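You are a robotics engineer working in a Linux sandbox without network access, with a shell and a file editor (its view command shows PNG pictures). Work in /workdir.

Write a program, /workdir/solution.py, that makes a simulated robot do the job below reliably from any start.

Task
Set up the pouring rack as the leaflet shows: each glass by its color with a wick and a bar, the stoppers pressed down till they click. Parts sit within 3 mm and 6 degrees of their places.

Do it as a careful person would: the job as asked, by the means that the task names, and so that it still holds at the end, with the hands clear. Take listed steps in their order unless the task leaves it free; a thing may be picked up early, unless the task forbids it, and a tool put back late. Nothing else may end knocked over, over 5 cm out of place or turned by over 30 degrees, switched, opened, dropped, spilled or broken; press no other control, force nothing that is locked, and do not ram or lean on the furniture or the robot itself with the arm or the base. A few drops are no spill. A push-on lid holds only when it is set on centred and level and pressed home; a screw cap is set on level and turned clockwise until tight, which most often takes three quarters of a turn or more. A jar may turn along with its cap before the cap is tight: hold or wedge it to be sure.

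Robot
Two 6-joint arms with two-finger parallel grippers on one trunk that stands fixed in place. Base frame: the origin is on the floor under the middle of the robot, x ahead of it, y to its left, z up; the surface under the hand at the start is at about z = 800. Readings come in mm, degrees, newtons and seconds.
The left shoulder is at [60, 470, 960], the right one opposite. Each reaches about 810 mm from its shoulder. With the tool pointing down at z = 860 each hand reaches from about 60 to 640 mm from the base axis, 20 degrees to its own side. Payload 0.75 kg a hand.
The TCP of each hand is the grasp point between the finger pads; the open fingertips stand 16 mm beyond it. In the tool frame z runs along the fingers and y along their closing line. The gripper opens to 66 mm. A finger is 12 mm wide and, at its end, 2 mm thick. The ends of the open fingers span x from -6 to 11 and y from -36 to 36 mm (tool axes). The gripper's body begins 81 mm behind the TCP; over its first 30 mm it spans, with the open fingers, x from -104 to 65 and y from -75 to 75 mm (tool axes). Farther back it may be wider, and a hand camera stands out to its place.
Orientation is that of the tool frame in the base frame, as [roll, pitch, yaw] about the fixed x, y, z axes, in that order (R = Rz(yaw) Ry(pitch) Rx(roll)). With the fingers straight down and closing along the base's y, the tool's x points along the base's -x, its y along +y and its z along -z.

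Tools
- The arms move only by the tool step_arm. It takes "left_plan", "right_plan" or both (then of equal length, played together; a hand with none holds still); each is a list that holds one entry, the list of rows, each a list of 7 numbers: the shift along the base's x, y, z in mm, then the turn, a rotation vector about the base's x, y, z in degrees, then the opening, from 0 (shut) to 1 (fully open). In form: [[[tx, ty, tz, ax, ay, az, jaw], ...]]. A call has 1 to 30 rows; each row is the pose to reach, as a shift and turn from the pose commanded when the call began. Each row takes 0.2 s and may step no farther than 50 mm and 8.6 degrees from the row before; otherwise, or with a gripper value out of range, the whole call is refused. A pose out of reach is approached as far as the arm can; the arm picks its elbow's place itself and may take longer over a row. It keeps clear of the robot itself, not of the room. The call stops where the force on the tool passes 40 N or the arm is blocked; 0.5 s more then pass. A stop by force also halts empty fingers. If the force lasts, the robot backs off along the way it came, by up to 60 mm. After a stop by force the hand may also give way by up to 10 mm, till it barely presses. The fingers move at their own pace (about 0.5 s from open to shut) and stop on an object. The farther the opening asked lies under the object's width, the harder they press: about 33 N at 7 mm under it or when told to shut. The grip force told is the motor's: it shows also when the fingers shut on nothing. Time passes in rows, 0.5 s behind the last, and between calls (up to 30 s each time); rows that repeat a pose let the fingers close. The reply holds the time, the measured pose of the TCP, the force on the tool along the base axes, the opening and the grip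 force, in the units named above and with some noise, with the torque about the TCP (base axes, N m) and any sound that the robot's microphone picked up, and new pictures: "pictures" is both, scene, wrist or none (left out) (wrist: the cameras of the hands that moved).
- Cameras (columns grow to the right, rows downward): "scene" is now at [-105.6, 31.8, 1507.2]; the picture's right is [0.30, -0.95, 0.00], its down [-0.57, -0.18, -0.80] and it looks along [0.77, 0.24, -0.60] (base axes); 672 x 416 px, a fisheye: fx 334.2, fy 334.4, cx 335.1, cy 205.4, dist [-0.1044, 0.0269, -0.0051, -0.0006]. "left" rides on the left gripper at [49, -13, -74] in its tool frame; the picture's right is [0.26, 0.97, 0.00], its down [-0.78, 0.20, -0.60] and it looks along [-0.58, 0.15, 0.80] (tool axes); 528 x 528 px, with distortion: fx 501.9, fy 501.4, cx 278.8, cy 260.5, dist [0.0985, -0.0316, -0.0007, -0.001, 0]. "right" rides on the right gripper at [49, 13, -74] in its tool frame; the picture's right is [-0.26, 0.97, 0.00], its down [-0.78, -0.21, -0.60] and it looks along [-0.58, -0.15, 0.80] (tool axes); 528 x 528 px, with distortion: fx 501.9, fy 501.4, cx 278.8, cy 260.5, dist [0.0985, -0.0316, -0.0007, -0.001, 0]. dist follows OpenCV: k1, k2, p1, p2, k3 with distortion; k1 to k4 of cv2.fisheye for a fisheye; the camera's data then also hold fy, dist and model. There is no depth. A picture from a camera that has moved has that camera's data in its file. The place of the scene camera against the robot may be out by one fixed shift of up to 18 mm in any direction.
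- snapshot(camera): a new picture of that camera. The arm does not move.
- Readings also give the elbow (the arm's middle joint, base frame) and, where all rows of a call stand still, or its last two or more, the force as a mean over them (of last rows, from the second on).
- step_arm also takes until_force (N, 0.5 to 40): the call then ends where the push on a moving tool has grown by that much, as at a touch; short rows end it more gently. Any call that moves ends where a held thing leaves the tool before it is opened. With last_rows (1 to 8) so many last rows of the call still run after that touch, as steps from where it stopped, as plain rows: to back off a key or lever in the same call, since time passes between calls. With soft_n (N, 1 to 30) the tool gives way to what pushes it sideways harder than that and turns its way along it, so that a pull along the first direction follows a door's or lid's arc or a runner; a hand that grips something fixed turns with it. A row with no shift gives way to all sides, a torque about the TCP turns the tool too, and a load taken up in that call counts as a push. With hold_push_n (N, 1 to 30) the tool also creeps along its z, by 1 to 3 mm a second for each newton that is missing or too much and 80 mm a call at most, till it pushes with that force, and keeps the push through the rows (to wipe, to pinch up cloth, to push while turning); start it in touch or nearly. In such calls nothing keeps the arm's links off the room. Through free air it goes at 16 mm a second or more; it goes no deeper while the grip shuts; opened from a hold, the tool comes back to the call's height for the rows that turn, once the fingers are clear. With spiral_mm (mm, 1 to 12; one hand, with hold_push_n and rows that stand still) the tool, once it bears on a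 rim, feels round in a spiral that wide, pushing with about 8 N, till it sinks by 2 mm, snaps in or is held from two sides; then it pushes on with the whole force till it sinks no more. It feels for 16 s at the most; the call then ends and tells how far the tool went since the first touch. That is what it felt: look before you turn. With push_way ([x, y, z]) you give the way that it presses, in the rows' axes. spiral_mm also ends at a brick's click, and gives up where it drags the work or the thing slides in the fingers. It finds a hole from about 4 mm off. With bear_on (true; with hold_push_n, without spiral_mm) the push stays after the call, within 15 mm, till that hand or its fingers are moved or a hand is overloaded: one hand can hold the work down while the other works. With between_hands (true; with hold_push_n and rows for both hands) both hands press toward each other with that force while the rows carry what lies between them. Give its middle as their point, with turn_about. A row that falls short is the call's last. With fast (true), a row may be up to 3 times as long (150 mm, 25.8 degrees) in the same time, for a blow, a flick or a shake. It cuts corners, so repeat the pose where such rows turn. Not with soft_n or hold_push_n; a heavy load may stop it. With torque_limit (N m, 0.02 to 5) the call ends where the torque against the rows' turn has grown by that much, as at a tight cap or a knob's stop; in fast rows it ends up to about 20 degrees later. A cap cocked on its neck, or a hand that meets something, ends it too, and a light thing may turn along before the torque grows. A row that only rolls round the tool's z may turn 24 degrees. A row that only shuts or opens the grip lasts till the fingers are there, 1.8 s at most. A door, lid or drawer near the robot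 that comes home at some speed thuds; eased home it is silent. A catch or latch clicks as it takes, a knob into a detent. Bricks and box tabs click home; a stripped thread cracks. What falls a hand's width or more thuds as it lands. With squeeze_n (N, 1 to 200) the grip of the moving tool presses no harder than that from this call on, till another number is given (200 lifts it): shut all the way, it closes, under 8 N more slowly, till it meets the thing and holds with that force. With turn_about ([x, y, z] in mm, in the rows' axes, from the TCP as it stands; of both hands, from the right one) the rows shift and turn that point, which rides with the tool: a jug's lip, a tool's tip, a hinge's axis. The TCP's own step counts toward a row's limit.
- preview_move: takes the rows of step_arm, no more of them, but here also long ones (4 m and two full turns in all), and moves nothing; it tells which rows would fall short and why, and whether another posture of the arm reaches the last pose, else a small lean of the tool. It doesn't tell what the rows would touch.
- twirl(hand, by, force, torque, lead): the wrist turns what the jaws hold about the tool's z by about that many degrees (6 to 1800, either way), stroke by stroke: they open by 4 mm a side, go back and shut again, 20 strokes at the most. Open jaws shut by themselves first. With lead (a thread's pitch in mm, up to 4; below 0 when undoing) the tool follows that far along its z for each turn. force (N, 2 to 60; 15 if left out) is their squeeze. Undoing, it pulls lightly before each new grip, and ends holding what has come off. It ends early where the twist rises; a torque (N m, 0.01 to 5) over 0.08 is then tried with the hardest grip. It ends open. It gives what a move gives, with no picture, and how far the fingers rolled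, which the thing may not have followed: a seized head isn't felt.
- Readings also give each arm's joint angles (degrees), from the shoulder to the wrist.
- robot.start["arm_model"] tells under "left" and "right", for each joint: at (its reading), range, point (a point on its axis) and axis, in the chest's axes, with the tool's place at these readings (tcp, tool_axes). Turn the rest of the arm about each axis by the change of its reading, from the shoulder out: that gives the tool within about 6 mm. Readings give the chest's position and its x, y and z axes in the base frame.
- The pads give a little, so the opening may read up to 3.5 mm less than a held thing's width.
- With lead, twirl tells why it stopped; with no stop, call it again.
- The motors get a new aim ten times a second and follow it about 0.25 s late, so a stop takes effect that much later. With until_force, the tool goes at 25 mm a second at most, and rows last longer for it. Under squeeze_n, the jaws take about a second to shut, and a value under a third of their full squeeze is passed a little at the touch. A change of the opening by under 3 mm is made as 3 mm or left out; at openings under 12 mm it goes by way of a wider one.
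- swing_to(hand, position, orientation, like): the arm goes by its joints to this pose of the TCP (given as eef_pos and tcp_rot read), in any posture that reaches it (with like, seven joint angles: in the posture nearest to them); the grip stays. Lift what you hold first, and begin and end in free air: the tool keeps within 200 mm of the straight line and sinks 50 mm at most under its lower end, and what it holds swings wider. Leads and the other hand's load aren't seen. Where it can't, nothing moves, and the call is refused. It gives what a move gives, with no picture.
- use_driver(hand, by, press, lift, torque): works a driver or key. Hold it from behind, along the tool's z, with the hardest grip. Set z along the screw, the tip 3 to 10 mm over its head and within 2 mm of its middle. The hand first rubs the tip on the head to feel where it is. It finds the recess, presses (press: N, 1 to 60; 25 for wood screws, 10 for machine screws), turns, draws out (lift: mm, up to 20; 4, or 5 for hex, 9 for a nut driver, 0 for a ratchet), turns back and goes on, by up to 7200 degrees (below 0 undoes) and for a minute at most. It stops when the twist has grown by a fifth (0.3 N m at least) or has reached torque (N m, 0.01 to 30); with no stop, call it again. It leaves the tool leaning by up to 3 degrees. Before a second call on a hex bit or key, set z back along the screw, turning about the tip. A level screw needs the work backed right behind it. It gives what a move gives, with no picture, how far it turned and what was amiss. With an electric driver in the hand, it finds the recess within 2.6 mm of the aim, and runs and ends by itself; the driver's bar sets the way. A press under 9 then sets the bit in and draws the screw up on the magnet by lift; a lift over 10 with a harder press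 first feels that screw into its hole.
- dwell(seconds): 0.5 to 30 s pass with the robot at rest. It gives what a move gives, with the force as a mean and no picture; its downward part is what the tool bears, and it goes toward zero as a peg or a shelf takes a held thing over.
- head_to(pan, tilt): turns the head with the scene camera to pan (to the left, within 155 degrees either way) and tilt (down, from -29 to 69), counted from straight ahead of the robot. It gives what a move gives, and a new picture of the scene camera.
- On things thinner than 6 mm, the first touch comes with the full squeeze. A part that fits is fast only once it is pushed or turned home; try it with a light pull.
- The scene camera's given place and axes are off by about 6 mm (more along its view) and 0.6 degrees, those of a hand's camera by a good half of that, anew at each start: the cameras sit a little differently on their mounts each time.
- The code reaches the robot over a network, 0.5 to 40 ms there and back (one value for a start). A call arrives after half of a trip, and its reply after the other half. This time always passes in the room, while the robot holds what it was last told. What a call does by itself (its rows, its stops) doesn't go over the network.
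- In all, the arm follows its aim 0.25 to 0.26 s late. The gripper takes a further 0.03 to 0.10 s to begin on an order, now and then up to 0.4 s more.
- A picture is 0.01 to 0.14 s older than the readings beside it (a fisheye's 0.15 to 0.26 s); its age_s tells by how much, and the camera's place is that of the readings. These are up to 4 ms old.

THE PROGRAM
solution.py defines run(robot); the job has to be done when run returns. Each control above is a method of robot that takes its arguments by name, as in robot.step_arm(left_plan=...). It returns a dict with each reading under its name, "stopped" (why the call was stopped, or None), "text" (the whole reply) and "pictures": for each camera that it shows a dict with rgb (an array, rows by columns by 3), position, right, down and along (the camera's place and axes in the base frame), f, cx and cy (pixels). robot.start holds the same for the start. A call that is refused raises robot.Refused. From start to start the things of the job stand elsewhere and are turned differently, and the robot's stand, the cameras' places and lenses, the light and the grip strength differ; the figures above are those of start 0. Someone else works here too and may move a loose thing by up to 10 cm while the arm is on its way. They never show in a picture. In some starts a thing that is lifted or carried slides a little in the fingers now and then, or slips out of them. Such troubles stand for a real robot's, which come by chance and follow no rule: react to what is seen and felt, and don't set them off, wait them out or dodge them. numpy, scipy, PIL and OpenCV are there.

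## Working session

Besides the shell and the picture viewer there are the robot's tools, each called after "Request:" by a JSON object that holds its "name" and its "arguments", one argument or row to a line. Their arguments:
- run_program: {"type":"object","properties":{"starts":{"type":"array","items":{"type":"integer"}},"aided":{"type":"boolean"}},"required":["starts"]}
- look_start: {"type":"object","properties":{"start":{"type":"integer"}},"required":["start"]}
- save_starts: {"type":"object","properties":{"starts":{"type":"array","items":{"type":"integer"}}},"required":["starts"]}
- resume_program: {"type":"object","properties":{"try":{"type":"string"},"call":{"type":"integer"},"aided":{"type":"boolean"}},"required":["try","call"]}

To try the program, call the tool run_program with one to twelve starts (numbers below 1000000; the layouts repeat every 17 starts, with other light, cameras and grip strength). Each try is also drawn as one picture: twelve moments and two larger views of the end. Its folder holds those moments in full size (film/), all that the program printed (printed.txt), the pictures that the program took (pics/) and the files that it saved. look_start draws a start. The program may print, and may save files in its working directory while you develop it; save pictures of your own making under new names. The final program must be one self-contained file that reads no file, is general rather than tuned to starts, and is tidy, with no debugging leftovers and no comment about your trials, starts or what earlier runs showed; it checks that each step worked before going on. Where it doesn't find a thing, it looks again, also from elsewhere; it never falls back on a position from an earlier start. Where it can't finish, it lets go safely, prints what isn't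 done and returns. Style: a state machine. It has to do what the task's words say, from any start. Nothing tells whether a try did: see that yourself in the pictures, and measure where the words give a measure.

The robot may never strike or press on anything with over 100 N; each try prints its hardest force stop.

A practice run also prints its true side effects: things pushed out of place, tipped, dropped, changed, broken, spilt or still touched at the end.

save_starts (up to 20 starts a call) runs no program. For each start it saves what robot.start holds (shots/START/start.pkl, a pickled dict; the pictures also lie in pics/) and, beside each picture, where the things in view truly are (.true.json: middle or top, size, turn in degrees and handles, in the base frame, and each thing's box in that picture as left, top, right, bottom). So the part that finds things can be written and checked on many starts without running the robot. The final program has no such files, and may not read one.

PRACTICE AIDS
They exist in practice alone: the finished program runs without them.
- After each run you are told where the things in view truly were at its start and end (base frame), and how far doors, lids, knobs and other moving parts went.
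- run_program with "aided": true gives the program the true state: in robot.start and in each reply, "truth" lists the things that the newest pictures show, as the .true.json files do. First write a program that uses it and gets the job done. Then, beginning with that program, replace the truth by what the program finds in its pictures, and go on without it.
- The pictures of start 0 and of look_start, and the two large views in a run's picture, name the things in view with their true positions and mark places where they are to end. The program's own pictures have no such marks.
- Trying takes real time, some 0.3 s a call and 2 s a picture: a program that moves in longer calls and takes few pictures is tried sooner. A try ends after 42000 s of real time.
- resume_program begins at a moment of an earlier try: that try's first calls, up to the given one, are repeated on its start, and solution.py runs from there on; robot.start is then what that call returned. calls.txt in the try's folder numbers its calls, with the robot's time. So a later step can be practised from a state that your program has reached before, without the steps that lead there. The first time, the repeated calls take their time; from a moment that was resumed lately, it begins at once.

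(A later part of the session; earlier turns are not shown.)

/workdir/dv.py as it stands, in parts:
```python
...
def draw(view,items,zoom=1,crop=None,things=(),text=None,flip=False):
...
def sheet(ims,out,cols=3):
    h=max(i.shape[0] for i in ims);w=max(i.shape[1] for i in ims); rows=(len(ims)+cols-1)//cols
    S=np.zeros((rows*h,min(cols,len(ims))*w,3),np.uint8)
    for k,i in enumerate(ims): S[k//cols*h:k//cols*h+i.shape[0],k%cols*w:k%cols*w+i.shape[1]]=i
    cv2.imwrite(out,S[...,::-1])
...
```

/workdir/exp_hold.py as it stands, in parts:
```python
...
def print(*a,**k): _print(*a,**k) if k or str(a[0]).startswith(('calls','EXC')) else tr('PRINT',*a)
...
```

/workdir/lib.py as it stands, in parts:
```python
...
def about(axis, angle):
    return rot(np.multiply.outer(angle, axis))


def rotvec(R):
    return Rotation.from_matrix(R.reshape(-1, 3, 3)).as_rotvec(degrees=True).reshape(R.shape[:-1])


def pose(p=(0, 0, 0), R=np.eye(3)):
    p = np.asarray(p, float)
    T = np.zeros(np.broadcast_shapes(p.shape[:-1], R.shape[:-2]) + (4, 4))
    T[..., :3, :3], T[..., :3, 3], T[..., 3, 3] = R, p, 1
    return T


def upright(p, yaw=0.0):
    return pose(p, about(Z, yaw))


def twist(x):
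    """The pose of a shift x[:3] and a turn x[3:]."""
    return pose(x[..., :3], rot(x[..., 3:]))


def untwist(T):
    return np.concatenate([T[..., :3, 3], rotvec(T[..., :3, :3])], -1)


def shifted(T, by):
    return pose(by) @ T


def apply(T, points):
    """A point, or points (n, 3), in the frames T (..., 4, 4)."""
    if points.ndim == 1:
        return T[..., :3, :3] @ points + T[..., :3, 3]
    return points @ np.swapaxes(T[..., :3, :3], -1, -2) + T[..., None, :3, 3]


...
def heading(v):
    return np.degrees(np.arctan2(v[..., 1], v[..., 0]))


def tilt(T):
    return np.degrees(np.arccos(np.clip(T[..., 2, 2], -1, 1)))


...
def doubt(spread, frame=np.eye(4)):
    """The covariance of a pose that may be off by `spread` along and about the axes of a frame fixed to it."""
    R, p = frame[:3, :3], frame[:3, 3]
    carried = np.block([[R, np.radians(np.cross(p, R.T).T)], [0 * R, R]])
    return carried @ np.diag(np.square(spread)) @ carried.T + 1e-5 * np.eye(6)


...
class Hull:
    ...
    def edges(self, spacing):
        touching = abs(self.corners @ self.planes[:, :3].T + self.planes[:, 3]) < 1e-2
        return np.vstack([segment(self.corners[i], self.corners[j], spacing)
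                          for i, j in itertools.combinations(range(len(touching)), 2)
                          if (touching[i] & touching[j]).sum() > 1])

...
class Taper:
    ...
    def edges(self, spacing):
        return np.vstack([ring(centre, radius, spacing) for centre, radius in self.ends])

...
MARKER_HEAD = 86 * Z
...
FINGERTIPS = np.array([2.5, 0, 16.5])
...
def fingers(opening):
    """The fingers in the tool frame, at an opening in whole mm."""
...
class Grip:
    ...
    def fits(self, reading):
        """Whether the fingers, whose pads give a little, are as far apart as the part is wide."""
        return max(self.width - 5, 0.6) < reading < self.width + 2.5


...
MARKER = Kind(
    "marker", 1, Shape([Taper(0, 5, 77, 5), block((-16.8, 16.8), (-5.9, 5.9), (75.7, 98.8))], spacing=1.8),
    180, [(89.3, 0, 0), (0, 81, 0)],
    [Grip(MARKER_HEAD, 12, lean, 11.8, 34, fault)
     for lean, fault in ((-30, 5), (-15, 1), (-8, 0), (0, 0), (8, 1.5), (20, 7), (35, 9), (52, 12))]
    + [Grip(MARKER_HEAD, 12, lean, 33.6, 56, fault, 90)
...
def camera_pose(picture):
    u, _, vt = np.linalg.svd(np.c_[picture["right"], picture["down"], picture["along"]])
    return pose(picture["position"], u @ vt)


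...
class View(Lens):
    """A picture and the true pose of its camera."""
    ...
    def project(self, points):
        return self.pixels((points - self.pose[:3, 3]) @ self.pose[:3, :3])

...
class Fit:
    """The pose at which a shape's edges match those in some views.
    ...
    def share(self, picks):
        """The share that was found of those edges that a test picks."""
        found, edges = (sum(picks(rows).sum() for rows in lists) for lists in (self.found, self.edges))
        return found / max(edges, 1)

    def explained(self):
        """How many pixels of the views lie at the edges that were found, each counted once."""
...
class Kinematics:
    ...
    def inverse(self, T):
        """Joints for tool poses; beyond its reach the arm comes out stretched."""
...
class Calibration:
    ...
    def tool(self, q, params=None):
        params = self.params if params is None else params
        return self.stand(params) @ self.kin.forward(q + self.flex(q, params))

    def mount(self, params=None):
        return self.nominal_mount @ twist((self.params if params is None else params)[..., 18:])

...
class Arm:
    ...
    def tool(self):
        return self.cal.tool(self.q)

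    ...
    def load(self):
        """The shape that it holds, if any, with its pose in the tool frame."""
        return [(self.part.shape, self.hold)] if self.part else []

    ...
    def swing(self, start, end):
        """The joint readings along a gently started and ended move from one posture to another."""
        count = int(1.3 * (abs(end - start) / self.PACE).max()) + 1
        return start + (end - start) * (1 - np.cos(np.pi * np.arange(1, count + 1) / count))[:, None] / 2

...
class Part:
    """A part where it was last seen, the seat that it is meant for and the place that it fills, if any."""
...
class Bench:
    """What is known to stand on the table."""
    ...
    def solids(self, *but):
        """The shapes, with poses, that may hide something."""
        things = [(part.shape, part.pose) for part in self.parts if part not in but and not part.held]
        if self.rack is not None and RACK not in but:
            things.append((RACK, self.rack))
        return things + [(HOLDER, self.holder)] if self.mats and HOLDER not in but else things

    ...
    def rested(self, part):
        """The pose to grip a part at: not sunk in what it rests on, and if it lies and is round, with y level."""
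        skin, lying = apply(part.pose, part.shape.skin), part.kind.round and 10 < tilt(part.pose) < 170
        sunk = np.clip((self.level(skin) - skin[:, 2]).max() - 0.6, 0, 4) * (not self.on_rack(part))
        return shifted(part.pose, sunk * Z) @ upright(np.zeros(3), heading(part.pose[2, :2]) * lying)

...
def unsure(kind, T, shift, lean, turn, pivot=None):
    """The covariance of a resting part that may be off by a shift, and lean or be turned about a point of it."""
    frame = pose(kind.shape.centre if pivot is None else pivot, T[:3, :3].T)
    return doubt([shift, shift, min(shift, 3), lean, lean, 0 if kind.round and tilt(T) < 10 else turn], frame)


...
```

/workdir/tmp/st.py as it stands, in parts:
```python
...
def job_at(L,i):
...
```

```bash
cd /workdir/tmp && export OMP_NUM_THREADS=1 OPENBLAS_NUM_THREADS=1 && cat > m1.py <<'E'
from st import *
import json
L=load('053_start3422'); J=job_at(L,839); arm=J.arms[1]; b=J.bench
m=[p for p in b.parts if p.kind is MARKER][0]; print('053 before locate',m.centre,rotvec(m.pose[:3,:3]),tilt(m.pose))
d='/workdir/runs/052_start3422/pics/'
def V(i,w):
    p=json.load(open(d+f'{i}_right.json')); p['rgb']=cv2.imread(d+f'{i}_right.png')[...,::-1].copy()
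    read=camera_pose(p)@inv(arm.cal.nominal_mount); q=arm.kin.inverse(read); tool=arm.cal.tool(q)
    v=View(p,tool@arm.cal.mount(),[(fingers(w),inv(arm.cal.mount()))]); v.tool=tool; return v
vs=[V(963,66),V(965,66)]; v3=V(968,56); v4=V(975,33); v5=V(985,33)
f=Fit(MARKER.shape,m.pose,unsure(MARKER,m.pose,3,3,4),vs,b.solids(m)); print('locate fit',apply(f.pose,MARKER.shape.centre),f.pose[:3,2],tilt(f.pose),heading(f.pose[:3,0]),f.matched,f.worst)
U=upright(f.pose[:3,3],heading(f.pose[:3,0])); g=Fit(MARKER.shape,U,unsure(MARKER,U,3,.05,4),vs,b.solids(m)); print('upright fit',apply(g.pose,MARKER.shape.centre),heading(g.pose[:3,0]),g.matched,g.worst)
for v in (v4,v5): print('tool lean',tilt(v.tool@about(X,180)[None][0] if 0 else v.tool), v.tool[:3,2], v.tool[:3,1], v.tool[:3,3])
hold=inv(v4.tool)@shifted(g.pose,35*Z)
for T in (hold,):
    for sl,sw in ((.6,1.2),(3,3),(8,15)):
        k=Fit(MARKER.shape,v4.tool@T,doubt([sl,.3,sl,.5,sw,.7],inv(T)@pose(FINGERTIPS-6*Z)),[v4],clues=30); print(sl,k.matched,k.pose[:3,2],apply(k.pose,MARKER.shape.centre),k.explained())
sheet([draw(v,[(MARKER.shape,f.pose),(MARKER.shape,g.pose)],3,(v.project(apply(f.pose,np.array([[0,0,60.]])))[0],110),flip=True) for v in vs+[v3]]+[draw(v,[(MARKER.shape,v.tool@hold)],2.2,(v.project(apply(v.tool@hold,np.array([[0,0,90.]])))[0],150),flip=True) for v in (v4,v5)],'a.png',3)
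E
python3 m1.py
cat > m2.py <<'E'
from st import *
import glob
for f in sorted(glob.glob('/workdir/runs/0[35]*/log.pkl')):
    run=f.split('/')[-2]
    if int(run[:3])<36: continue
    L=load(run); out=[]
    for i,(n,kw,r,t) in enumerate(L):
        if t=='locate' and 'bench' in r and i+1<len(L) and L[i+1][3]=='pick':
            j=i+1
            while j<len(L) and L[j][3]=='pick': j+=1
            if L[j-1][2].get('held')!='marker': continue
            T=[T for k,T,s in r['bench']['parts'] if k=='marker'][0]
            tr=lambda r:[x['tilt'] for x in r.get('truth',[]) if 'marker' in x['name']]
            rr=L[j-1][2]; H=rr['tool']@rr['hold']
            k=j
            while k<len(L) and not(L[k][3] in('probe','insert') and 'cam' in L[k][2]): k+=1
            out.append(f"est {tilt(T):.1f} true {tr(r)} w{rr['width']:.0f} lean {180-tilt(rr['tool']):.0f} lifted est {tilt(H):.1f} true {tr(rr)} probe true {tr(L[k][2]) if k<len(L) else ''}")
    print(run,' | '.join(out))
E
python3 m2.py
```

```text
053 before locate [ 493.51 -111.28  848.91] [  1.42   0.48 125.75] 1.2165095027061796
locate fit [ 493.17 -109.92  849.52] [0.01 0.01 1.  ] 0.6338842736125316 123.32808315215969 0.9149797570850202 0.8793103448275862
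upright fit [ 493.48 -109.5   849.49] 123.2908703218845 0.8122270742358079 0.7572254335260116
tool lean 157.745588045916 [ 0.32  0.21 -0.93] [ 0.55 -0.84 -0.  ] [ 488.65 -114.38  917.88]
tool lean 153.4180500252285 [ 0.45  0.   -0.89] [ 0. -1. -0.] [434.82  16.34 918.95]
0.6 0.3333333333333333 [-0.01 -0.    1.  ] [ 493.14 -109.71  884.56] 1282
3 0.9811320754716981 [0.06 0.04 1.  ] [ 489.41 -112.14  878.87] 1999
8 0.9629629629629629 [0.06 0.04 1.  ] [ 489.4  -112.15  878.71] 2014
036_start67 est 0.7 true [0] w33 lean 12 lifted est 0.5 true [0] probe true [0]
037_start68 est 0.3 true [0] w33 lean 24 lifted est 2.7 true [0] probe true [3]
037_start69 est 0.2 true [0] w33 lean 12 lifted est 0.9 true [1] probe true [0]
037_start70 est 0.3 true [0] w33 lean 20 lifted est 0.3 true [0] probe true [1]
037_start71 est 0.4 true [0] w33 lean 19 lifted est 0.0 true [1] probe true [0]
037_start72 
037_start73 est 0.4 true [0] w33 lean 23 lifted est 1.2 true [0] probe true [1]
037_start74 est 0.1 true [0] w33 lean 12 lifted est 1.0 true [1] probe true [0]
037_start75 
037_start76 est 0.4 true [0] w33 lean 12 lifted est 0.3 true [0] probe true [0]
037_start77 est 1.8 true [0] w33 lean 10 lifted est 1.4 true [1] probe true [1] | est 0.4 true [0] w11 lean 7 lifted est 1.4 true [0] probe true [1]
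037_start78 est 0.7 true [0] w11 lean 0 lifted est 0.5 true [0] probe true [0] | est 1.9 true [1] w33 lean 11 lifted est 1.0 true [1] probe true [0]
037_start79 est 0.3 true [0] w11 lean 15 lifted est 0.1 true [0] probe true [0] | est 0.2 true [0] w11 lean 8 lifted est 0.3 true [0] probe true [0]
038_start89 est 0.6 true [0] w33 lean 11 lifted est 1.5 true [1] probe true [1]
038_start92 est 0.5 true [0] w33 lean 12 lifted est 0.4 true [1] probe true [1]
038_start95 est 0.7 true [0] w33 lean 11 lifted est 0.6 true [0] probe true [1]
039_start106 est 0.5 true [0] w33 lean 12 lifted est 1.3 true [1] probe true [0]
039_start109 est 0.5 true [0] w33 lean 12 lifted est 0.7 true [1] probe true [1]
039_start80 est 0.8 true [0] w33 lean 11 lifted est 1.5 true [1] probe true [0]
039_start81 est 0.3 true [0] w11 lean 8 lifted est 0.4 true [0] probe true [0]
039_start82 est 0.7 true [0] w33 lean 11 lifted est 1.0 true [1] probe true [1]
039_start83 est 0.3 true [0] w33 lean 13 lifted est 0.5 true [1] probe true [1]
039_start84 est 0.2 true [0] w33 lean 12 lifted est 1.0 true [1] probe true [1]
039_start86 est 0.9 true [0] w33 lean 12 lifted est 1.3 true [1] probe true [1]
039_start87 est 0.3 true [0] w33 lean 19 lifted est 0.9 true [0] probe true [1]
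039_start88 est 0.5 true [0] w33 lean 19 lifted est 0.3 true [1] probe true [0]
039_start90 est 0.5 true [0] w33 lean 23 lifted est 0.6 true [1] probe true [1]
039_start91 est 0.2 true [0] w11 lean 0 lifted est 0.3 true [1] probe true [0] | est 89.4 true [89] w33 lean 1 lifted est 89.4 true [89] probe true [89] | est 89.1 true [89] w33 lean 47 lifted est 89.7 true [90] probe true [0] | est 0.5 true [0] w33 lean 12 lifted est 0.9 true [1] probe true [0]
050_start170 est 0.4 true [0] w11 lean 14 lifted est 0.5 true [1] probe true [1] | est 0.4 true [0] w33 lean 24 lifted est 1.2 true [1] probe true [1]
051_start173 est 0.5 true [0] w33 lean 19 lifted est 0.6 true [1] probe true [0]
051_start176 est 0.5 true [0] w33 lean 12 lifted est 0.6 true [0] probe true [1]
051_start177 est 0.4 true [0] w33 lean 12 lifted est 0.3 true [0] probe true [1]
051_start180 est 1.3 true [0] w33 lean 10 lifted est 1.0 true [1] probe true [1]
051_start181 est 1.3 true [0] w11 lean 6 lifted est 0.7 true [1] probe true [0] | est 1.2 true [1] w11 lean 6 lifted est 1.0 true [1] probe true [1]
051_start184 est 0.4 true [0] w33 lean 11 lifted est 1.5 true [2] probe true [1] | est 7.4 true [7] w33 lean 15 lifted est 7.4 true [7] probe true [1]
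051_start186 est 0.7 true [0] w33 lean 11 lifted est 1.1 true [1] probe true [0]
051_start187 est 0.4 true [0] w11 lean 14 lifted est 1.2 true [1] probe true [1]
051_start193 est 0.5 true [0] w33 lean 12 lifted est 0.1 true [0] probe true [1]
051_start197 est 0.5 true [0] w33 lean 11 lifted est 1.0 true [1] probe true [0]
051_start198 est 0.2 true [0] w11 lean 8 lifted est 0.2 true [0] probe true [0] | est 0.6 true [0] w11 lean 7 lifted est 1.0 true [1] probe true [0]
051_start204 est 0.4 true [0] w11 lean 15 lifted est 1.2 true [0] probe true [1]
053_start3422 est 1.2 true [0] w11 lean 31 lifted est 1.0 true [1] probe true [0]
```

View /workdir/tmp/a.png

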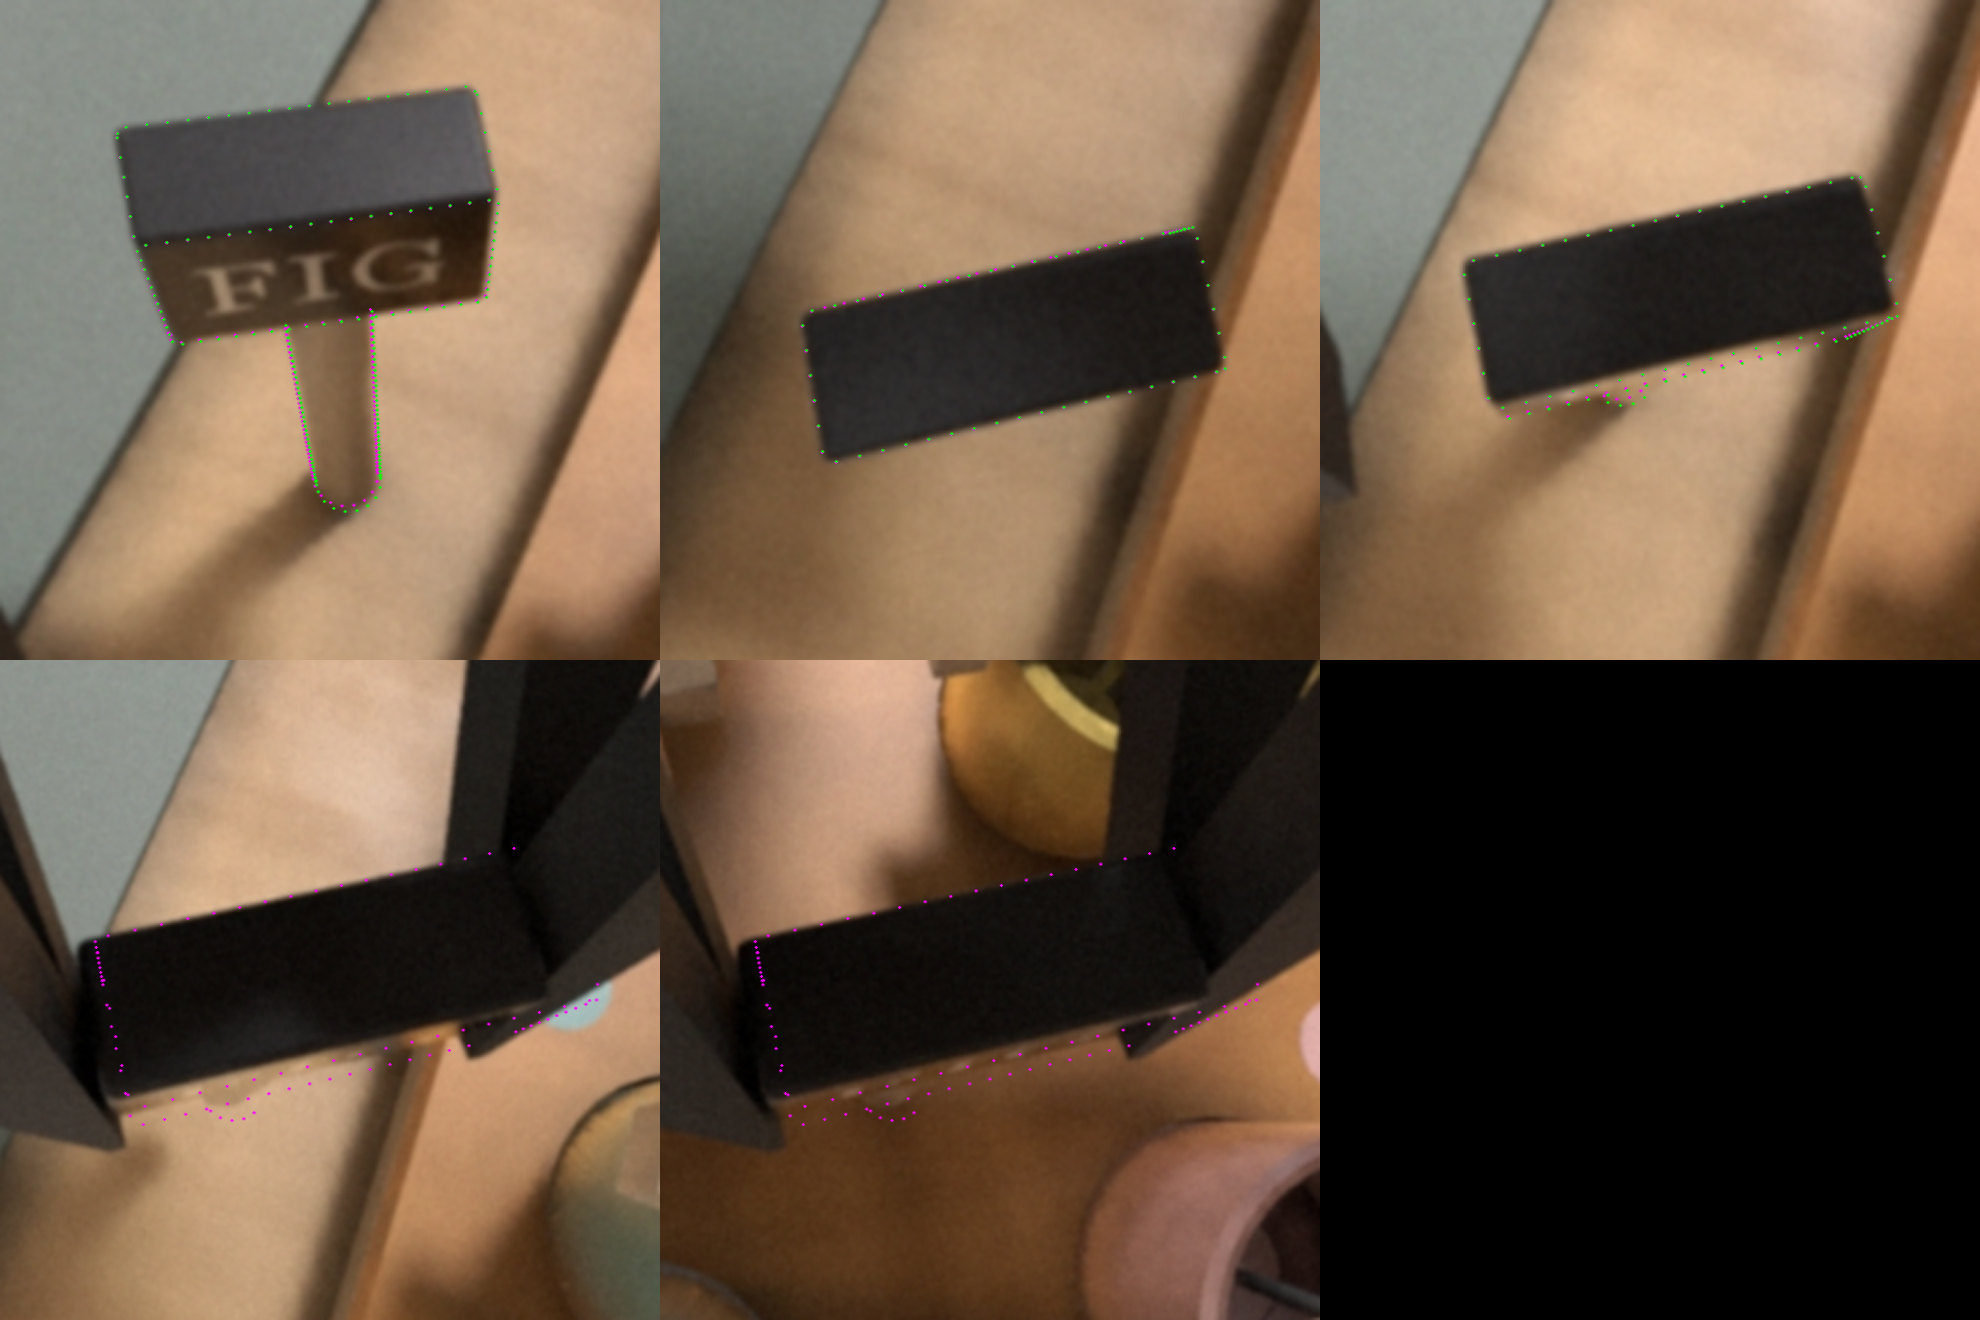

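```bash
cd /workdir/tmp && export OMP_NUM_THREADS=1 OPENBLAS_NUM_THREADS=1 && cat >> m1.py <<'E'
print('rack est',b.rack[:3,3],heading(b.rack[:3,0]))
k=Fit(MARKER.shape,v4.tool@hold,doubt([3,.3,3,.5,3,.7],inv(hold)@pose(FINGERTIPS-6*Z)),[v4],clues=30); h2=inv(v4.tool)@k.pose
print('hold twist',untwist(inv(hold)@h2), 'head in tool',apply(hold,MARKER_HEAD),apply(h2,MARKER_HEAD))
for h in (hold,h2): print('at probe: head',apply(v5.tool@h,MARKER_HEAD),'foot',(v5.tool@h)[:3,3],'tilt',tilt(v5.tool@h))
ims=[]
for v in (v4,v5):
    c=(v.project(apply(v.tool@hold,np.array([[0,0,20.]])))[0]-[30,-20],95)
    a=draw(v,[],4.5,c,flip=True); a=np.clip(a.astype(float)*(1.25 if v is v4 else 2.4),0,255).astype(np.uint8)
    ims+=[a,draw(v,[(MARKER.shape,v.tool@hold),(MARKER.shape,v.tool@h2)],4.5,c,flip=True)]
sheet(ims,'a.png',2)
E
python3 m1.py | tail -4
```

```text
rack est [440.68  14.7  800.  ] -0.22343399857585353
hold twist [ 0.06  8.49 -5.49  4.23 -0.04 -0.12] head in tool [ 7.43 -1.43 -0.42] [ 3.28 -1.41  4.06]
at probe: head [441.27  17.77 922.66] foot [447.75  17.88 836.9 ] tilt 4.320249555239623
at probe: head [439.56  17.77 916.79] foot [439.69  17.93 830.79] tilt 0.13608980756799596
```

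View /workdir/tmp/a.png

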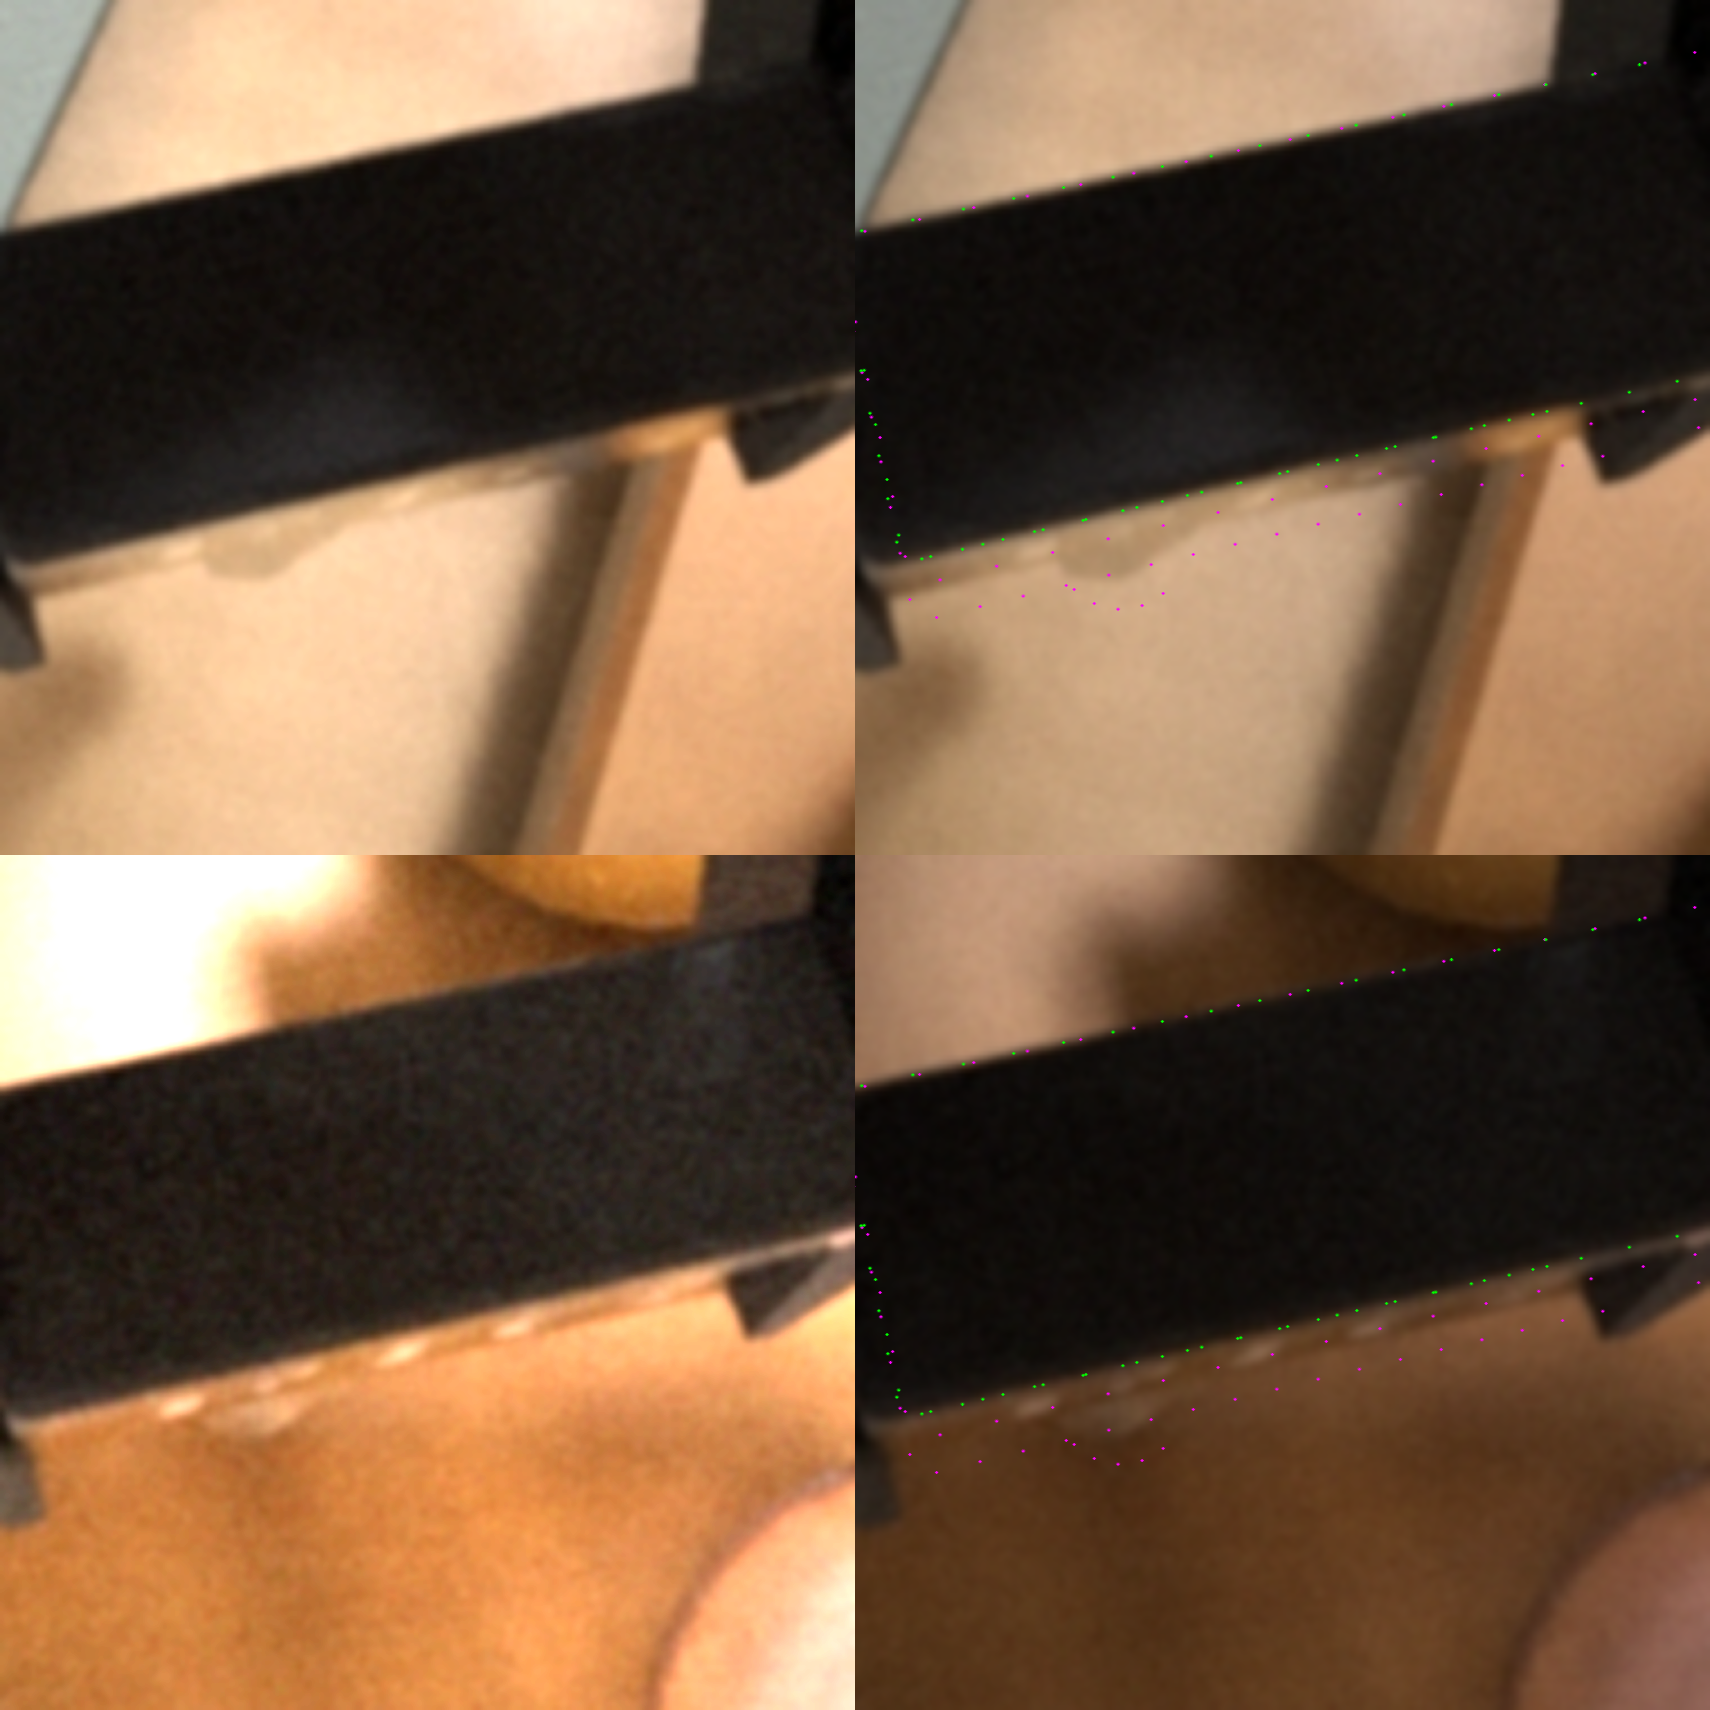

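```bash
cd /workdir/tmp && export OMP_NUM_THREADS=1 OPENBLAS_NUM_THREADS=1
cat > m3.py <<'E'
from st import *
import json,glob
L=load('053_start3422'); J=job_at(L,839); arm=J.arms[1]; b=J.bench
d='/workdir/runs/052_start3422/pics/'
def V(i,w):
    p=json.load(open(d+f'{i}_right.json')); p['rgb']=cv2.imread(d+f'{i}_right.png')[...,::-1].copy()
    read=camera_pose(p)@inv(arm.cal.nominal_mount); q=arm.kin.inverse(read); tool=arm.cal.tool(q)
    v=View(p,tool@arm.cal.mount(),[(fingers(w),inv(arm.cal.mount()))]); v.tool=tool; return v
g=[g for g in MARKER.grips if g.width>30][6]; print(np.degrees(np.arctan2(g.pose[2,0],-g.pose[2,2])))
P=pose(FINGERTIPS-6*Z)
def swung(T,a): return P@pose(R=about(Y,a))@inv(P)@T
def sw(h): return np.degrees(np.arctan2(h[0,2],-h[2,2]))
taken=swung(inv(g.pose),0); print(sw(taken))
ids=[975,977,979,985,996,1010,1029,1047,1064,1081,1096,1118,1135,1158,1172,1187,1197,1207,1227,1242,1257,1273]
ims=[]
for i in ids:
    v=V(i,33); s=f'{i} lean {180-tilt(v.tool):.1f} '; fits=[]
    for turn,sl,swg in ((0,.6,1.2),(0,3,3),(0,8,15),(14,3,5),(-14,3,5),(24,3,5),(-24,3,5)):
        T=swung(taken,turn); k=Fit(MARKER.shape,v.tool@T,doubt([sl,.3,sl,.5,swg,.7],inv(T)@P),[v],clues=30); h=inv(v.tool)@k.pose
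        foot=lambda e:e[:,2]<20
        s+=f'| {sw(h):5.1f} m{k.matched:.2f} f{k.share(foot):.1f}/{foot(k.edges[0]).sum():2d} x{k.explained():4d}'; fits.append(k)
    print(s)
E
python3 m3.py
```

```text
24.0
24.000000000000004
975 lean 22.3 |  26.3 m0.96 f0.0/ 2 x2095|  26.5 m0.96 f0.0/ 2 x2071|  26.5 m0.96 f0.0/ 2 x2070|   4.4 m0.27 f0.4/31 x1437|  34.8 m0.96 f0.0/ 2 x2007|  -4.7 m0.36 f0.3/32 x1995|  34.8 m0.93 f0.0/ 4 x1982
977 lean 26.7 |  26.3 m0.98 f0.0/ 1 x2087|  26.5 m0.98 f0.0/ 1 x2069|  26.5 m1.00 f0.0/ 0 x2071|  22.7 m0.87 f0.2/ 5 x2745|  34.7 m0.98 f0.0/ 1 x2017|  -2.9 m0.16 f0.1/32 x1127|  47.6 m0.65 f0.4/ 9 x2293
979 lean 26.7 |  26.3 m0.96 f0.0/ 2 x2105|  26.5 m0.98 f0.0/ 1 x2083|  26.5 m1.00 f0.0/ 0 x2094|  22.9 m0.90 f0.2/ 5 x2808|  34.8 m0.98 f0.0/ 1 x2015|  -4.5 m0.29 f0.0/31 x1859|  34.8 m0.93 f0.0/ 4 x1998
985 lean 26.6 |  26.3 m0.93 f0.0/ 2 x2017|  26.5 m1.00 f0.0/ 0 x2072|  26.5 m0.98 f0.0/ 1 x2069|  23.1 m0.88 f1.0/ 4 x2675|  34.7 m0.98 f0.0/ 0 x2012|  -4.4 m0.26 f0.0/32 x1734|  44.6 m0.64 f0.0/ 8 x2231
996 lean 26.7 |  26.2 m0.96 f0.0/ 2 x2111|  26.4 m0.98 f0.0/ 1 x2061|  26.4 m1.00 f0.0/ 0 x2062|  22.9 m0.80 f0.0/ 4 x2586|  34.7 m0.96 f0.0/ 2 x2014|  -4.5 m0.28 f0.0/32 x1827|  34.8 m0.95 f0.0/ 3 x1987
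1010 lean 26.5 |  26.2 m0.96 f0.0/ 2 x2144|  26.4 m1.00 f0.0/ 0 x2090|  26.4 m1.00 f0.0/ 0 x2079|  23.4 m0.92 f1.0/ 4 x2780|  34.7 m0.96 f0.0/ 1 x1903|  -4.5 m0.27 f0.0/32 x1821|  46.2 m0.47 f0.0/ 8 x2177
1029 lean 26.1 |  26.0 m0.96 f0.0/ 2 x2149|  26.3 m1.00 f0.0/ 0 x2095|  26.3 m0.96 f0.0/ 1 x2086|  24.1 m0.83 f0.8/ 4 x2481|  34.6 m1.00 f0.0/ 0 x2081|  -4.8 m0.26 f0.0/32 x1758|  64.5 m0.24 f0.0/32 x1961
1047 lean 26.7 |  25.9 m0.96 f0.0/ 2 x2143|  26.1 m1.00 f0.0/ 0 x2075|  26.1 m1.00 f0.0/ 0 x2085|  24.3 m0.81 f0.0/ 4 x2351|  34.4 m0.98 f0.0/ 0 x2118|  -5.0 m0.26 f0.0/32 x1814|  34.5 m0.92 f0.0/ 4 x2030
1064 lean 26.2 |  25.6 m1.00 f0.0/ 0 x2121|  25.8 m1.00 f0.0/ 0 x2114|  25.7 m0.98 f0.0/ 1 x2129|  23.9 m0.75 f1.0/ 4 x2276|  34.2 m0.96 f0.0/ 1 x2020|  -5.0 m0.27 f0.0/32 x1827|  43.3 m0.61 f0.0/ 8 x2205
1081 lean 25.6 |  25.1 m0.75 f1.0/ 2 x2012|  25.6 m0.89 f0.0/ 2 x2057|  25.7 m0.90 f0.0/ 1 x2073|  25.6 m0.90 f0.0/ 4 x2044|  34.0 m0.88 f0.0/ 2 x2011|  -5.6 m0.29 f0.0/32 x1895|  64.2 m0.27 f0.0/32 x2155
1096 lean 25.7 |  25.3 m0.93 f0.5/ 2 x2171|  25.6 m0.97 f0.0/ 0 x2161|  25.7 m0.97 f0.0/ 1 x2154|  17.5 m0.61 f0.0/ 4 x2142|  34.1 m0.96 f0.0/ 0 x2039|  -5.5 m0.26 f0.0/32 x1775|  45.0 m0.52 f0.0/ 8 x2294
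1118 lean 25.4 |  24.8 m0.81 f0.0/ 0 x2111|  25.1 m0.92 f0.0/ 1 x2022|  25.1 m0.92 f0.0/ 1 x2033|  25.0 m0.89 f0.2/ 4 x2096|  33.5 m0.93 f0.0/ 1 x2049|  -6.3 m0.28 f0.0/32 x1827|  44.7 m0.55 f0.0/ 8 x2306
1135 lean 24.6 |  24.6 m0.79 f0.0/ 1 x2064|  24.9 m0.94 f0.0/ 2 x2123|  24.9 m0.95 f0.0/ 0 x2135|  24.8 m0.93 f0.2/ 4 x2167|  33.3 m0.97 f0.0/ 0 x2191|  -6.5 m0.27 f0.0/32 x1830|  45.3 m0.48 f0.0/10 x2341
1158 lean 24.9 |  24.6 m0.78 f0.0/ 1 x2043|  24.7 m0.94 f0.0/ 1 x2075|  24.7 m0.95 f0.0/ 0 x2082|  24.6 m0.91 f0.0/ 4 x2074|  33.1 m0.93 f0.0/ 0 x2094|  -6.9 m0.26 f0.0/32 x1755|  44.1 m0.57 f0.0/ 8 x2400
1172 lean 24.7 |  27.4 m0.43 f0.0/ 0 x1561|  24.3 m0.93 f0.0/ 2 x2259|  24.3 m0.94 f0.0/ 1 x2265|  24.3 m0.90 f0.0/ 3 x2202|  32.7 m0.95 f0.0/ 0 x2156|  -7.2 m0.28 f0.0/32 x1859|  34.9 m0.74 f0.0/ 4 x2531
1187 lean 26.8 |  28.3 m0.49 f0.0/ 0 x1890|  23.7 m0.94 f0.0/ 0 x2089|  32.0 m0.70 f0.0/ 0 x1075|  23.6 m0.89 f0.0/ 4 x2085|  32.0 m0.93 f0.0/ 0 x2107|  -7.6 m0.28 f0.0/32 x1907|  36.0 m0.64 f0.2/ 4 x2315
1197 lean 24.9 |  28.6 m0.45 f0.0/ 0 x1752|  23.4 m0.93 f0.0/ 0 x2052|  31.8 m0.71 f0.0/ 2 x1416|  23.4 m0.89 f0.0/ 4 x2096|  31.8 m0.92 f0.0/ 1 x2146|  -7.7 m0.26 f0.0/32 x1785|  39.0 m0.86 f0.5/ 8 x3155
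1207 lean 27.9 |  28.5 m0.49 f0.0/ 0 x1935|  23.5 m0.94 f0.0/ 0 x2163|  31.8 m0.65 f0.0/ 0 x1059|  23.4 m0.89 f0.0/ 4 x2152|  31.8 m0.92 f0.0/ 1 x2133|  -7.6 m0.28 f0.0/32 x2003|  39.0 m0.82 f0.5/ 8 x2999
1227 lean 27.7 |  26.2 m0.38 f0.0/ 0 x 954|  23.2 m0.96 f0.0/ 0 x2138|  31.5 m0.63 f0.0/ 0 x 945|  -8.4 m0.28 f0.0/32 x1999|  31.5 m0.93 f0.0/ 0 x2189|  -8.0 m0.29 f0.0/32 x2076|  40.4 m0.91 f0.6/ 9 x3367
1242 lean 27.7 |  26.1 m0.34 f0.0/ 0 x 813|  22.8 m0.93 f0.0/ 0 x2177|  22.8 m0.93 f0.0/ 0 x2179|  -7.9 m0.25 f0.0/32 x1653|  31.1 m0.93 f0.0/ 0 x2166|  -7.9 m0.29 f0.0/32 x2040|  42.3 m0.91 f0.5/ 8 x3334
1257 lean 27.9 |  23.9 m0.03 f0.0/ 0 x 125|  22.6 m0.89 f0.0/ 1 x2151|  22.5 m0.89 f0.0/ 1 x2158|  30.6 m0.68 f0.0/ 1 x1013|  30.7 m0.92 f0.0/ 0 x2105|  -7.8 m0.30 f0.0/32 x2127|  43.8 m0.86 f0.4/16 x3325
1273 lean 28.9 |  24.0 m0.02 f0.0/ 0 x  68|  21.9 m0.89 f0.0/ 1 x2025|  21.9 m0.90 f0.0/ 1 x2077|  13.8 m0.45 f0.0/ 8 x2353|  29.8 m0.87 f0.0/ 2 x2010|  -7.6 m0.27 f0.0/32 x1919|  47.3 m0.91 f0.8/31 x3573
```

```bash
cd /workdir/tmp && export OMP_NUM_THREADS=1 OPENBLAS_NUM_THREADS=1 && nproc && free -g | head -2 && cat > m4.py <<'E'
"""dataset: sequences of looks at the held marker"""
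from st import *
import glob
seqs=[]
for f in sorted(glob.glob('/workdir/runs/0[345]*/log.pkl')):
    run=f.split('/')[-2]
    if int(run[:3])<36: continue
    L=load(run); cur=None
    for i,(n,kw,r,t) in enumerate(L):
        if 'cam' not in r: continue
        if r.get('held')!='marker': cur=None; continue
        if t=='pick':
            B=[q['bench'] for _,_,q,_ in L[:i] if 'bench' in q][-1]; P=[T for k,T,s in B['parts'] if k=='marker'][0]
            j=max(k for k in range(i) if L[k][0]=='step_arm' and list(L[k][1].values())[0][0][-1][6]>0)+1; tool=L[j][2]['tool']
            b=Bench(); b.rack,b.mats,b.leaflet=B['rack'],B['mats'],B['leaflet']; P=b.rested(Part(MARKER,P))
            e,g=min(((untwist(inv(P@turn@g.pose)@tool),g) for g in MARKER.grips if g.fits(r['width']) for turn in MARKER.turns),key=lambda p:norm(p[0]))
            cur=dict(run=run,i=i,hold=inv(g.pose@twist(e*[1,0,1,0,1,0])),w=round(g.width),lean=round(180-tilt(g.pose)),e=norm(e),looks=[]); seqs.append(cur)
        if cur:
            tr=[x for x in r.get('truth',[]) if 'marker' in x['name']]
            side,p=list(r['pictures'].items())[0]; p={**p,'rgb':cv2.imencode('.png',p['rgb'])[1]}
            cur['looks'].append(dict(i=i,tag=t,p=p,cam=r['cam'],tool=r['tool'],width=r['width'],hold=r['hold'],true=tr[0] if tr else None))
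pickle.dump(seqs,open('mk.pkl','wb')); print(len(seqs),sum(len(s['looks']) for s in seqs)); print(Counter((s['w'],s['lean']) for s in seqs)); print(np.sort([s['e'] for s in seqs])[-12:])
E
time python3 m4.py
```

```text
1
               total        used        free      shared  buff/cache   available
Mem:               3           0           3           0           0           3
357 1280
Counter({(12, 8): 63, (34, 12): 56, (12, 20): 45, (34, 19): 27, (12, 0): 21, (12, 15): 21, (34, 52): 19, (34, 90): 16, (12, 52): 16, (34, 15): 13, (12, 35): 13, (12, 30): 11, (34, 8): 11, (34, 0): 8, (34, 24): 7, (34, 42): 6, (34, 30): 3, (34, 35): 1})
[1.96 1.96 1.99 2.04 2.05 2.1  2.13 2.16 2.17 2.32 2.39 3.53]
real	0m44.425s
user	0m31.369s
sys	0m1.814s
```

```bash
cd /workdir/tmp && export OMP_NUM_THREADS=1 OPENBLAS_NUM_THREADS=1 && cat > m5.py <<'E'
from st import *
seqs=pickle.load(open('mk.pkl','rb')); P=pose(FINGERTIPS-6*Z); out=[]
G=((0,.6,1.2),(0,3,3),(0,8,15),(-4,.6,1.2),(4,.6,1.2),(-10,2,3),(10,2,3),(-18,2,3),(18,2,3))
for s in seqs:
    for k in s['looks']:
        p={**k['p'],'rgb':cv2.imdecode(k['p']['rgb'],1)}; v=View(p,k['cam'],[(fingers(round(k['width'])),inv(k['cam'])@k['tool'])]); fits=[]
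        for turn,sl,sw in G:
            T=P@pose(R=about(Y,turn))@inv(P)@s['hold']; f=Fit(MARKER.shape,k['tool']@T,doubt([sl,.3,sl,.5,sw,.7],inv(T)@P),[v],clues=30); foot=lambda e:e[:,2]<20
            fits.append(dict(pose=f.pose,m=f.matched,f=f.share(foot),nf=int(foot(f.edges[0]).sum()),x=f.explained()))
        out.append(dict(run=s['run'],i0=s['i'],i=k['i'],tag=k['tag'],w=s['w'],lean=s['lean'],kin=k['tool']@s['hold'],old=k['tool']@k['hold'],tool=k['tool'],true=k['true'],fits=fits))
pickle.dump(out,open('mkf.pkl','wb')); print(len(out))
E
time python3 m5.py
```

```text
1280
real	7m1.506s
user	6m50.396s
sys	0m13.526s
```

```bash
cd /workdir/tmp && export OMP_NUM_THREADS=1 OPENBLAS_NUM_THREADS=1 && cat > m6.py <<'E'
from st import *
D=[d for d in pickle.load(open('mkf.pkl','rb')) if d['true']]; print(len(D))
def err(T,d): return abs(tilt(T)-d['true']['tilt'])
def old(d):
    best,least,T=.5,0,d['kin']
    for f,h in zip(d['fits'],(0,.12,.22)):
        if h and not f['f']: continue
        if f['m']-h>best and f['x']>least: best,T=f['m']-h,f['pose']
        least=max(least,f['x'],300)
    return T
def guard(d):
    best,least,T=.5,0,d['kin']
    for f,h in zip(d['fits'],(0,.12,.22)):
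        if h and not f['f']: continue
        if f['m']-h>best and f['x']>least: best,T=f['m']-h,f['pose'] if f['f'] else T
        least=max(least,f['x'],300)
    return T
def expl(idx,gain,m0=.6,f0=0):
    def rule(d):
        F=[d['fits'][i] for i in idx]; sc=[f['x']/(gain if k else 1)*(f['m']>m0 or not k) for k,f in enumerate(F)]
        f=F[int(np.argmax(sc))]
        return f['pose'] if f['f']>f0 and f['m']>.5 else d['kin']
    return rule
R={'kin':lambda d:d['kin'],'logged':lambda d:d['old'],'old':old,'guard':guard}
for idx in ((0,1,2),(0,1,3,4),(0,1,5,6),(0,1,3,4,5,6,7,8)):
    for gain in (1.1,1.2): R[f'x{idx} {gain}']=expl(idx,gain)
groups={'w12 <=15':lambda d:d['w']==12 and d['lean']<=15,'w12 20-35':lambda d:d['w']==12 and 15<d['lean']<40,'w12 52':lambda d:d['w']==12 and d['lean']>40,'w34<=15':lambda d:d['w']==34 and d['lean']<=15,'w34 19':lambda d:d['w']==34 and d['lean']==19,'w34 24-35':lambda d:d['w']==34 and 19<d['lean']<40,'w34>40':lambda d:d['w']==34 and d['lean']>40}
print(' '*36,*[f'{g:>12}({sum(map(t,D)):3d})' for g,t in groups.items()])
for n,r in R.items():
    s=f'{n:36}'
    for g,t in groups.items():
        e=np.array([err(r(d),d) for d in D if t(d)]); s+=f'   {np.sqrt(np.mean(np.minimum(e,4)**2)):.2f} {(e>1.7).sum():3d} {(e>2.7).sum():3d}    '
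    print(s)
E
python3 m6.py
```

```text
1280
                                         w12 <=15(422)    w12 20-35(170)       w12 52( 39)      w34<=15(363)       w34 19(111)    w34 24-35( 61)       w34>40(114)
kin                                    1.20  49  24       0.66   1   0       0.50   0   0       0.68   3   0       1.15  15   2       0.80   0   0       1.21  14   6    
logged                                 1.13  33  27       0.69   5   0       0.48   0   0       0.60   5   0       0.52   0   0       1.43  14   8       0.90   8   1    
old                                    1.09  36  22       0.67   4   0       0.48   0   0       0.55   0   0       0.52   0   0       1.43  14   8       0.89   8   1    
guard                                  1.09  36  22       0.65   1   0       0.50   0   0       0.55   0   0       0.52   0   0       0.89   1   1       0.89   8   0    
x(0, 1, 2) 1.1                         1.11  45  21       0.65   1   0       0.50   0   0       0.68   9   2       0.52   0   0       0.91   1   1       0.96  10   1    
x(0, 1, 2) 1.2                         1.09  40  20       0.65   1   0       0.50   0   0       0.63   4   1       0.52   0   0       0.91   1   1       0.99  10   1    
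x(0, 1, 3, 4) 1.1                      1.19  51  25       0.78   7   0       0.50   0   0       0.62   5   1       0.52   0   0       0.90   1   1       0.98  10   2    
x(0, 1, 3, 4) 1.2                      1.14  42  24       0.70   3   0       0.50   0   0       0.58   2   0       0.52   0   0       0.88   1   1       1.04  11   3    
x(0, 1, 5, 6) 1.1                      1.24  59  28       0.78   5   3       0.50   0   0       0.72   9   4       0.52   0   0       0.85   1   1       1.01  10   2    
x(0, 1, 5, 6) 1.2                      1.16  47  24       0.77   4   3       0.50   0   0       0.69   5   4       0.52   0   0       0.92   1   1       1.01  10   2    
x(0, 1, 3, 4, 5, 6, 7, 8) 1.1          1.27  64  28       0.88  10   3       0.50   0   0       0.69   7   3       0.52   0   0       0.99   2   2       1.00  10   2    
x(0, 1, 3, 4, 5, 6, 7, 8) 1.2          1.16  48  24       0.81   6   3       0.50   0   0       0.66   4   3       0.52   0   0       0.92   1   1       1.03  11   3    
```

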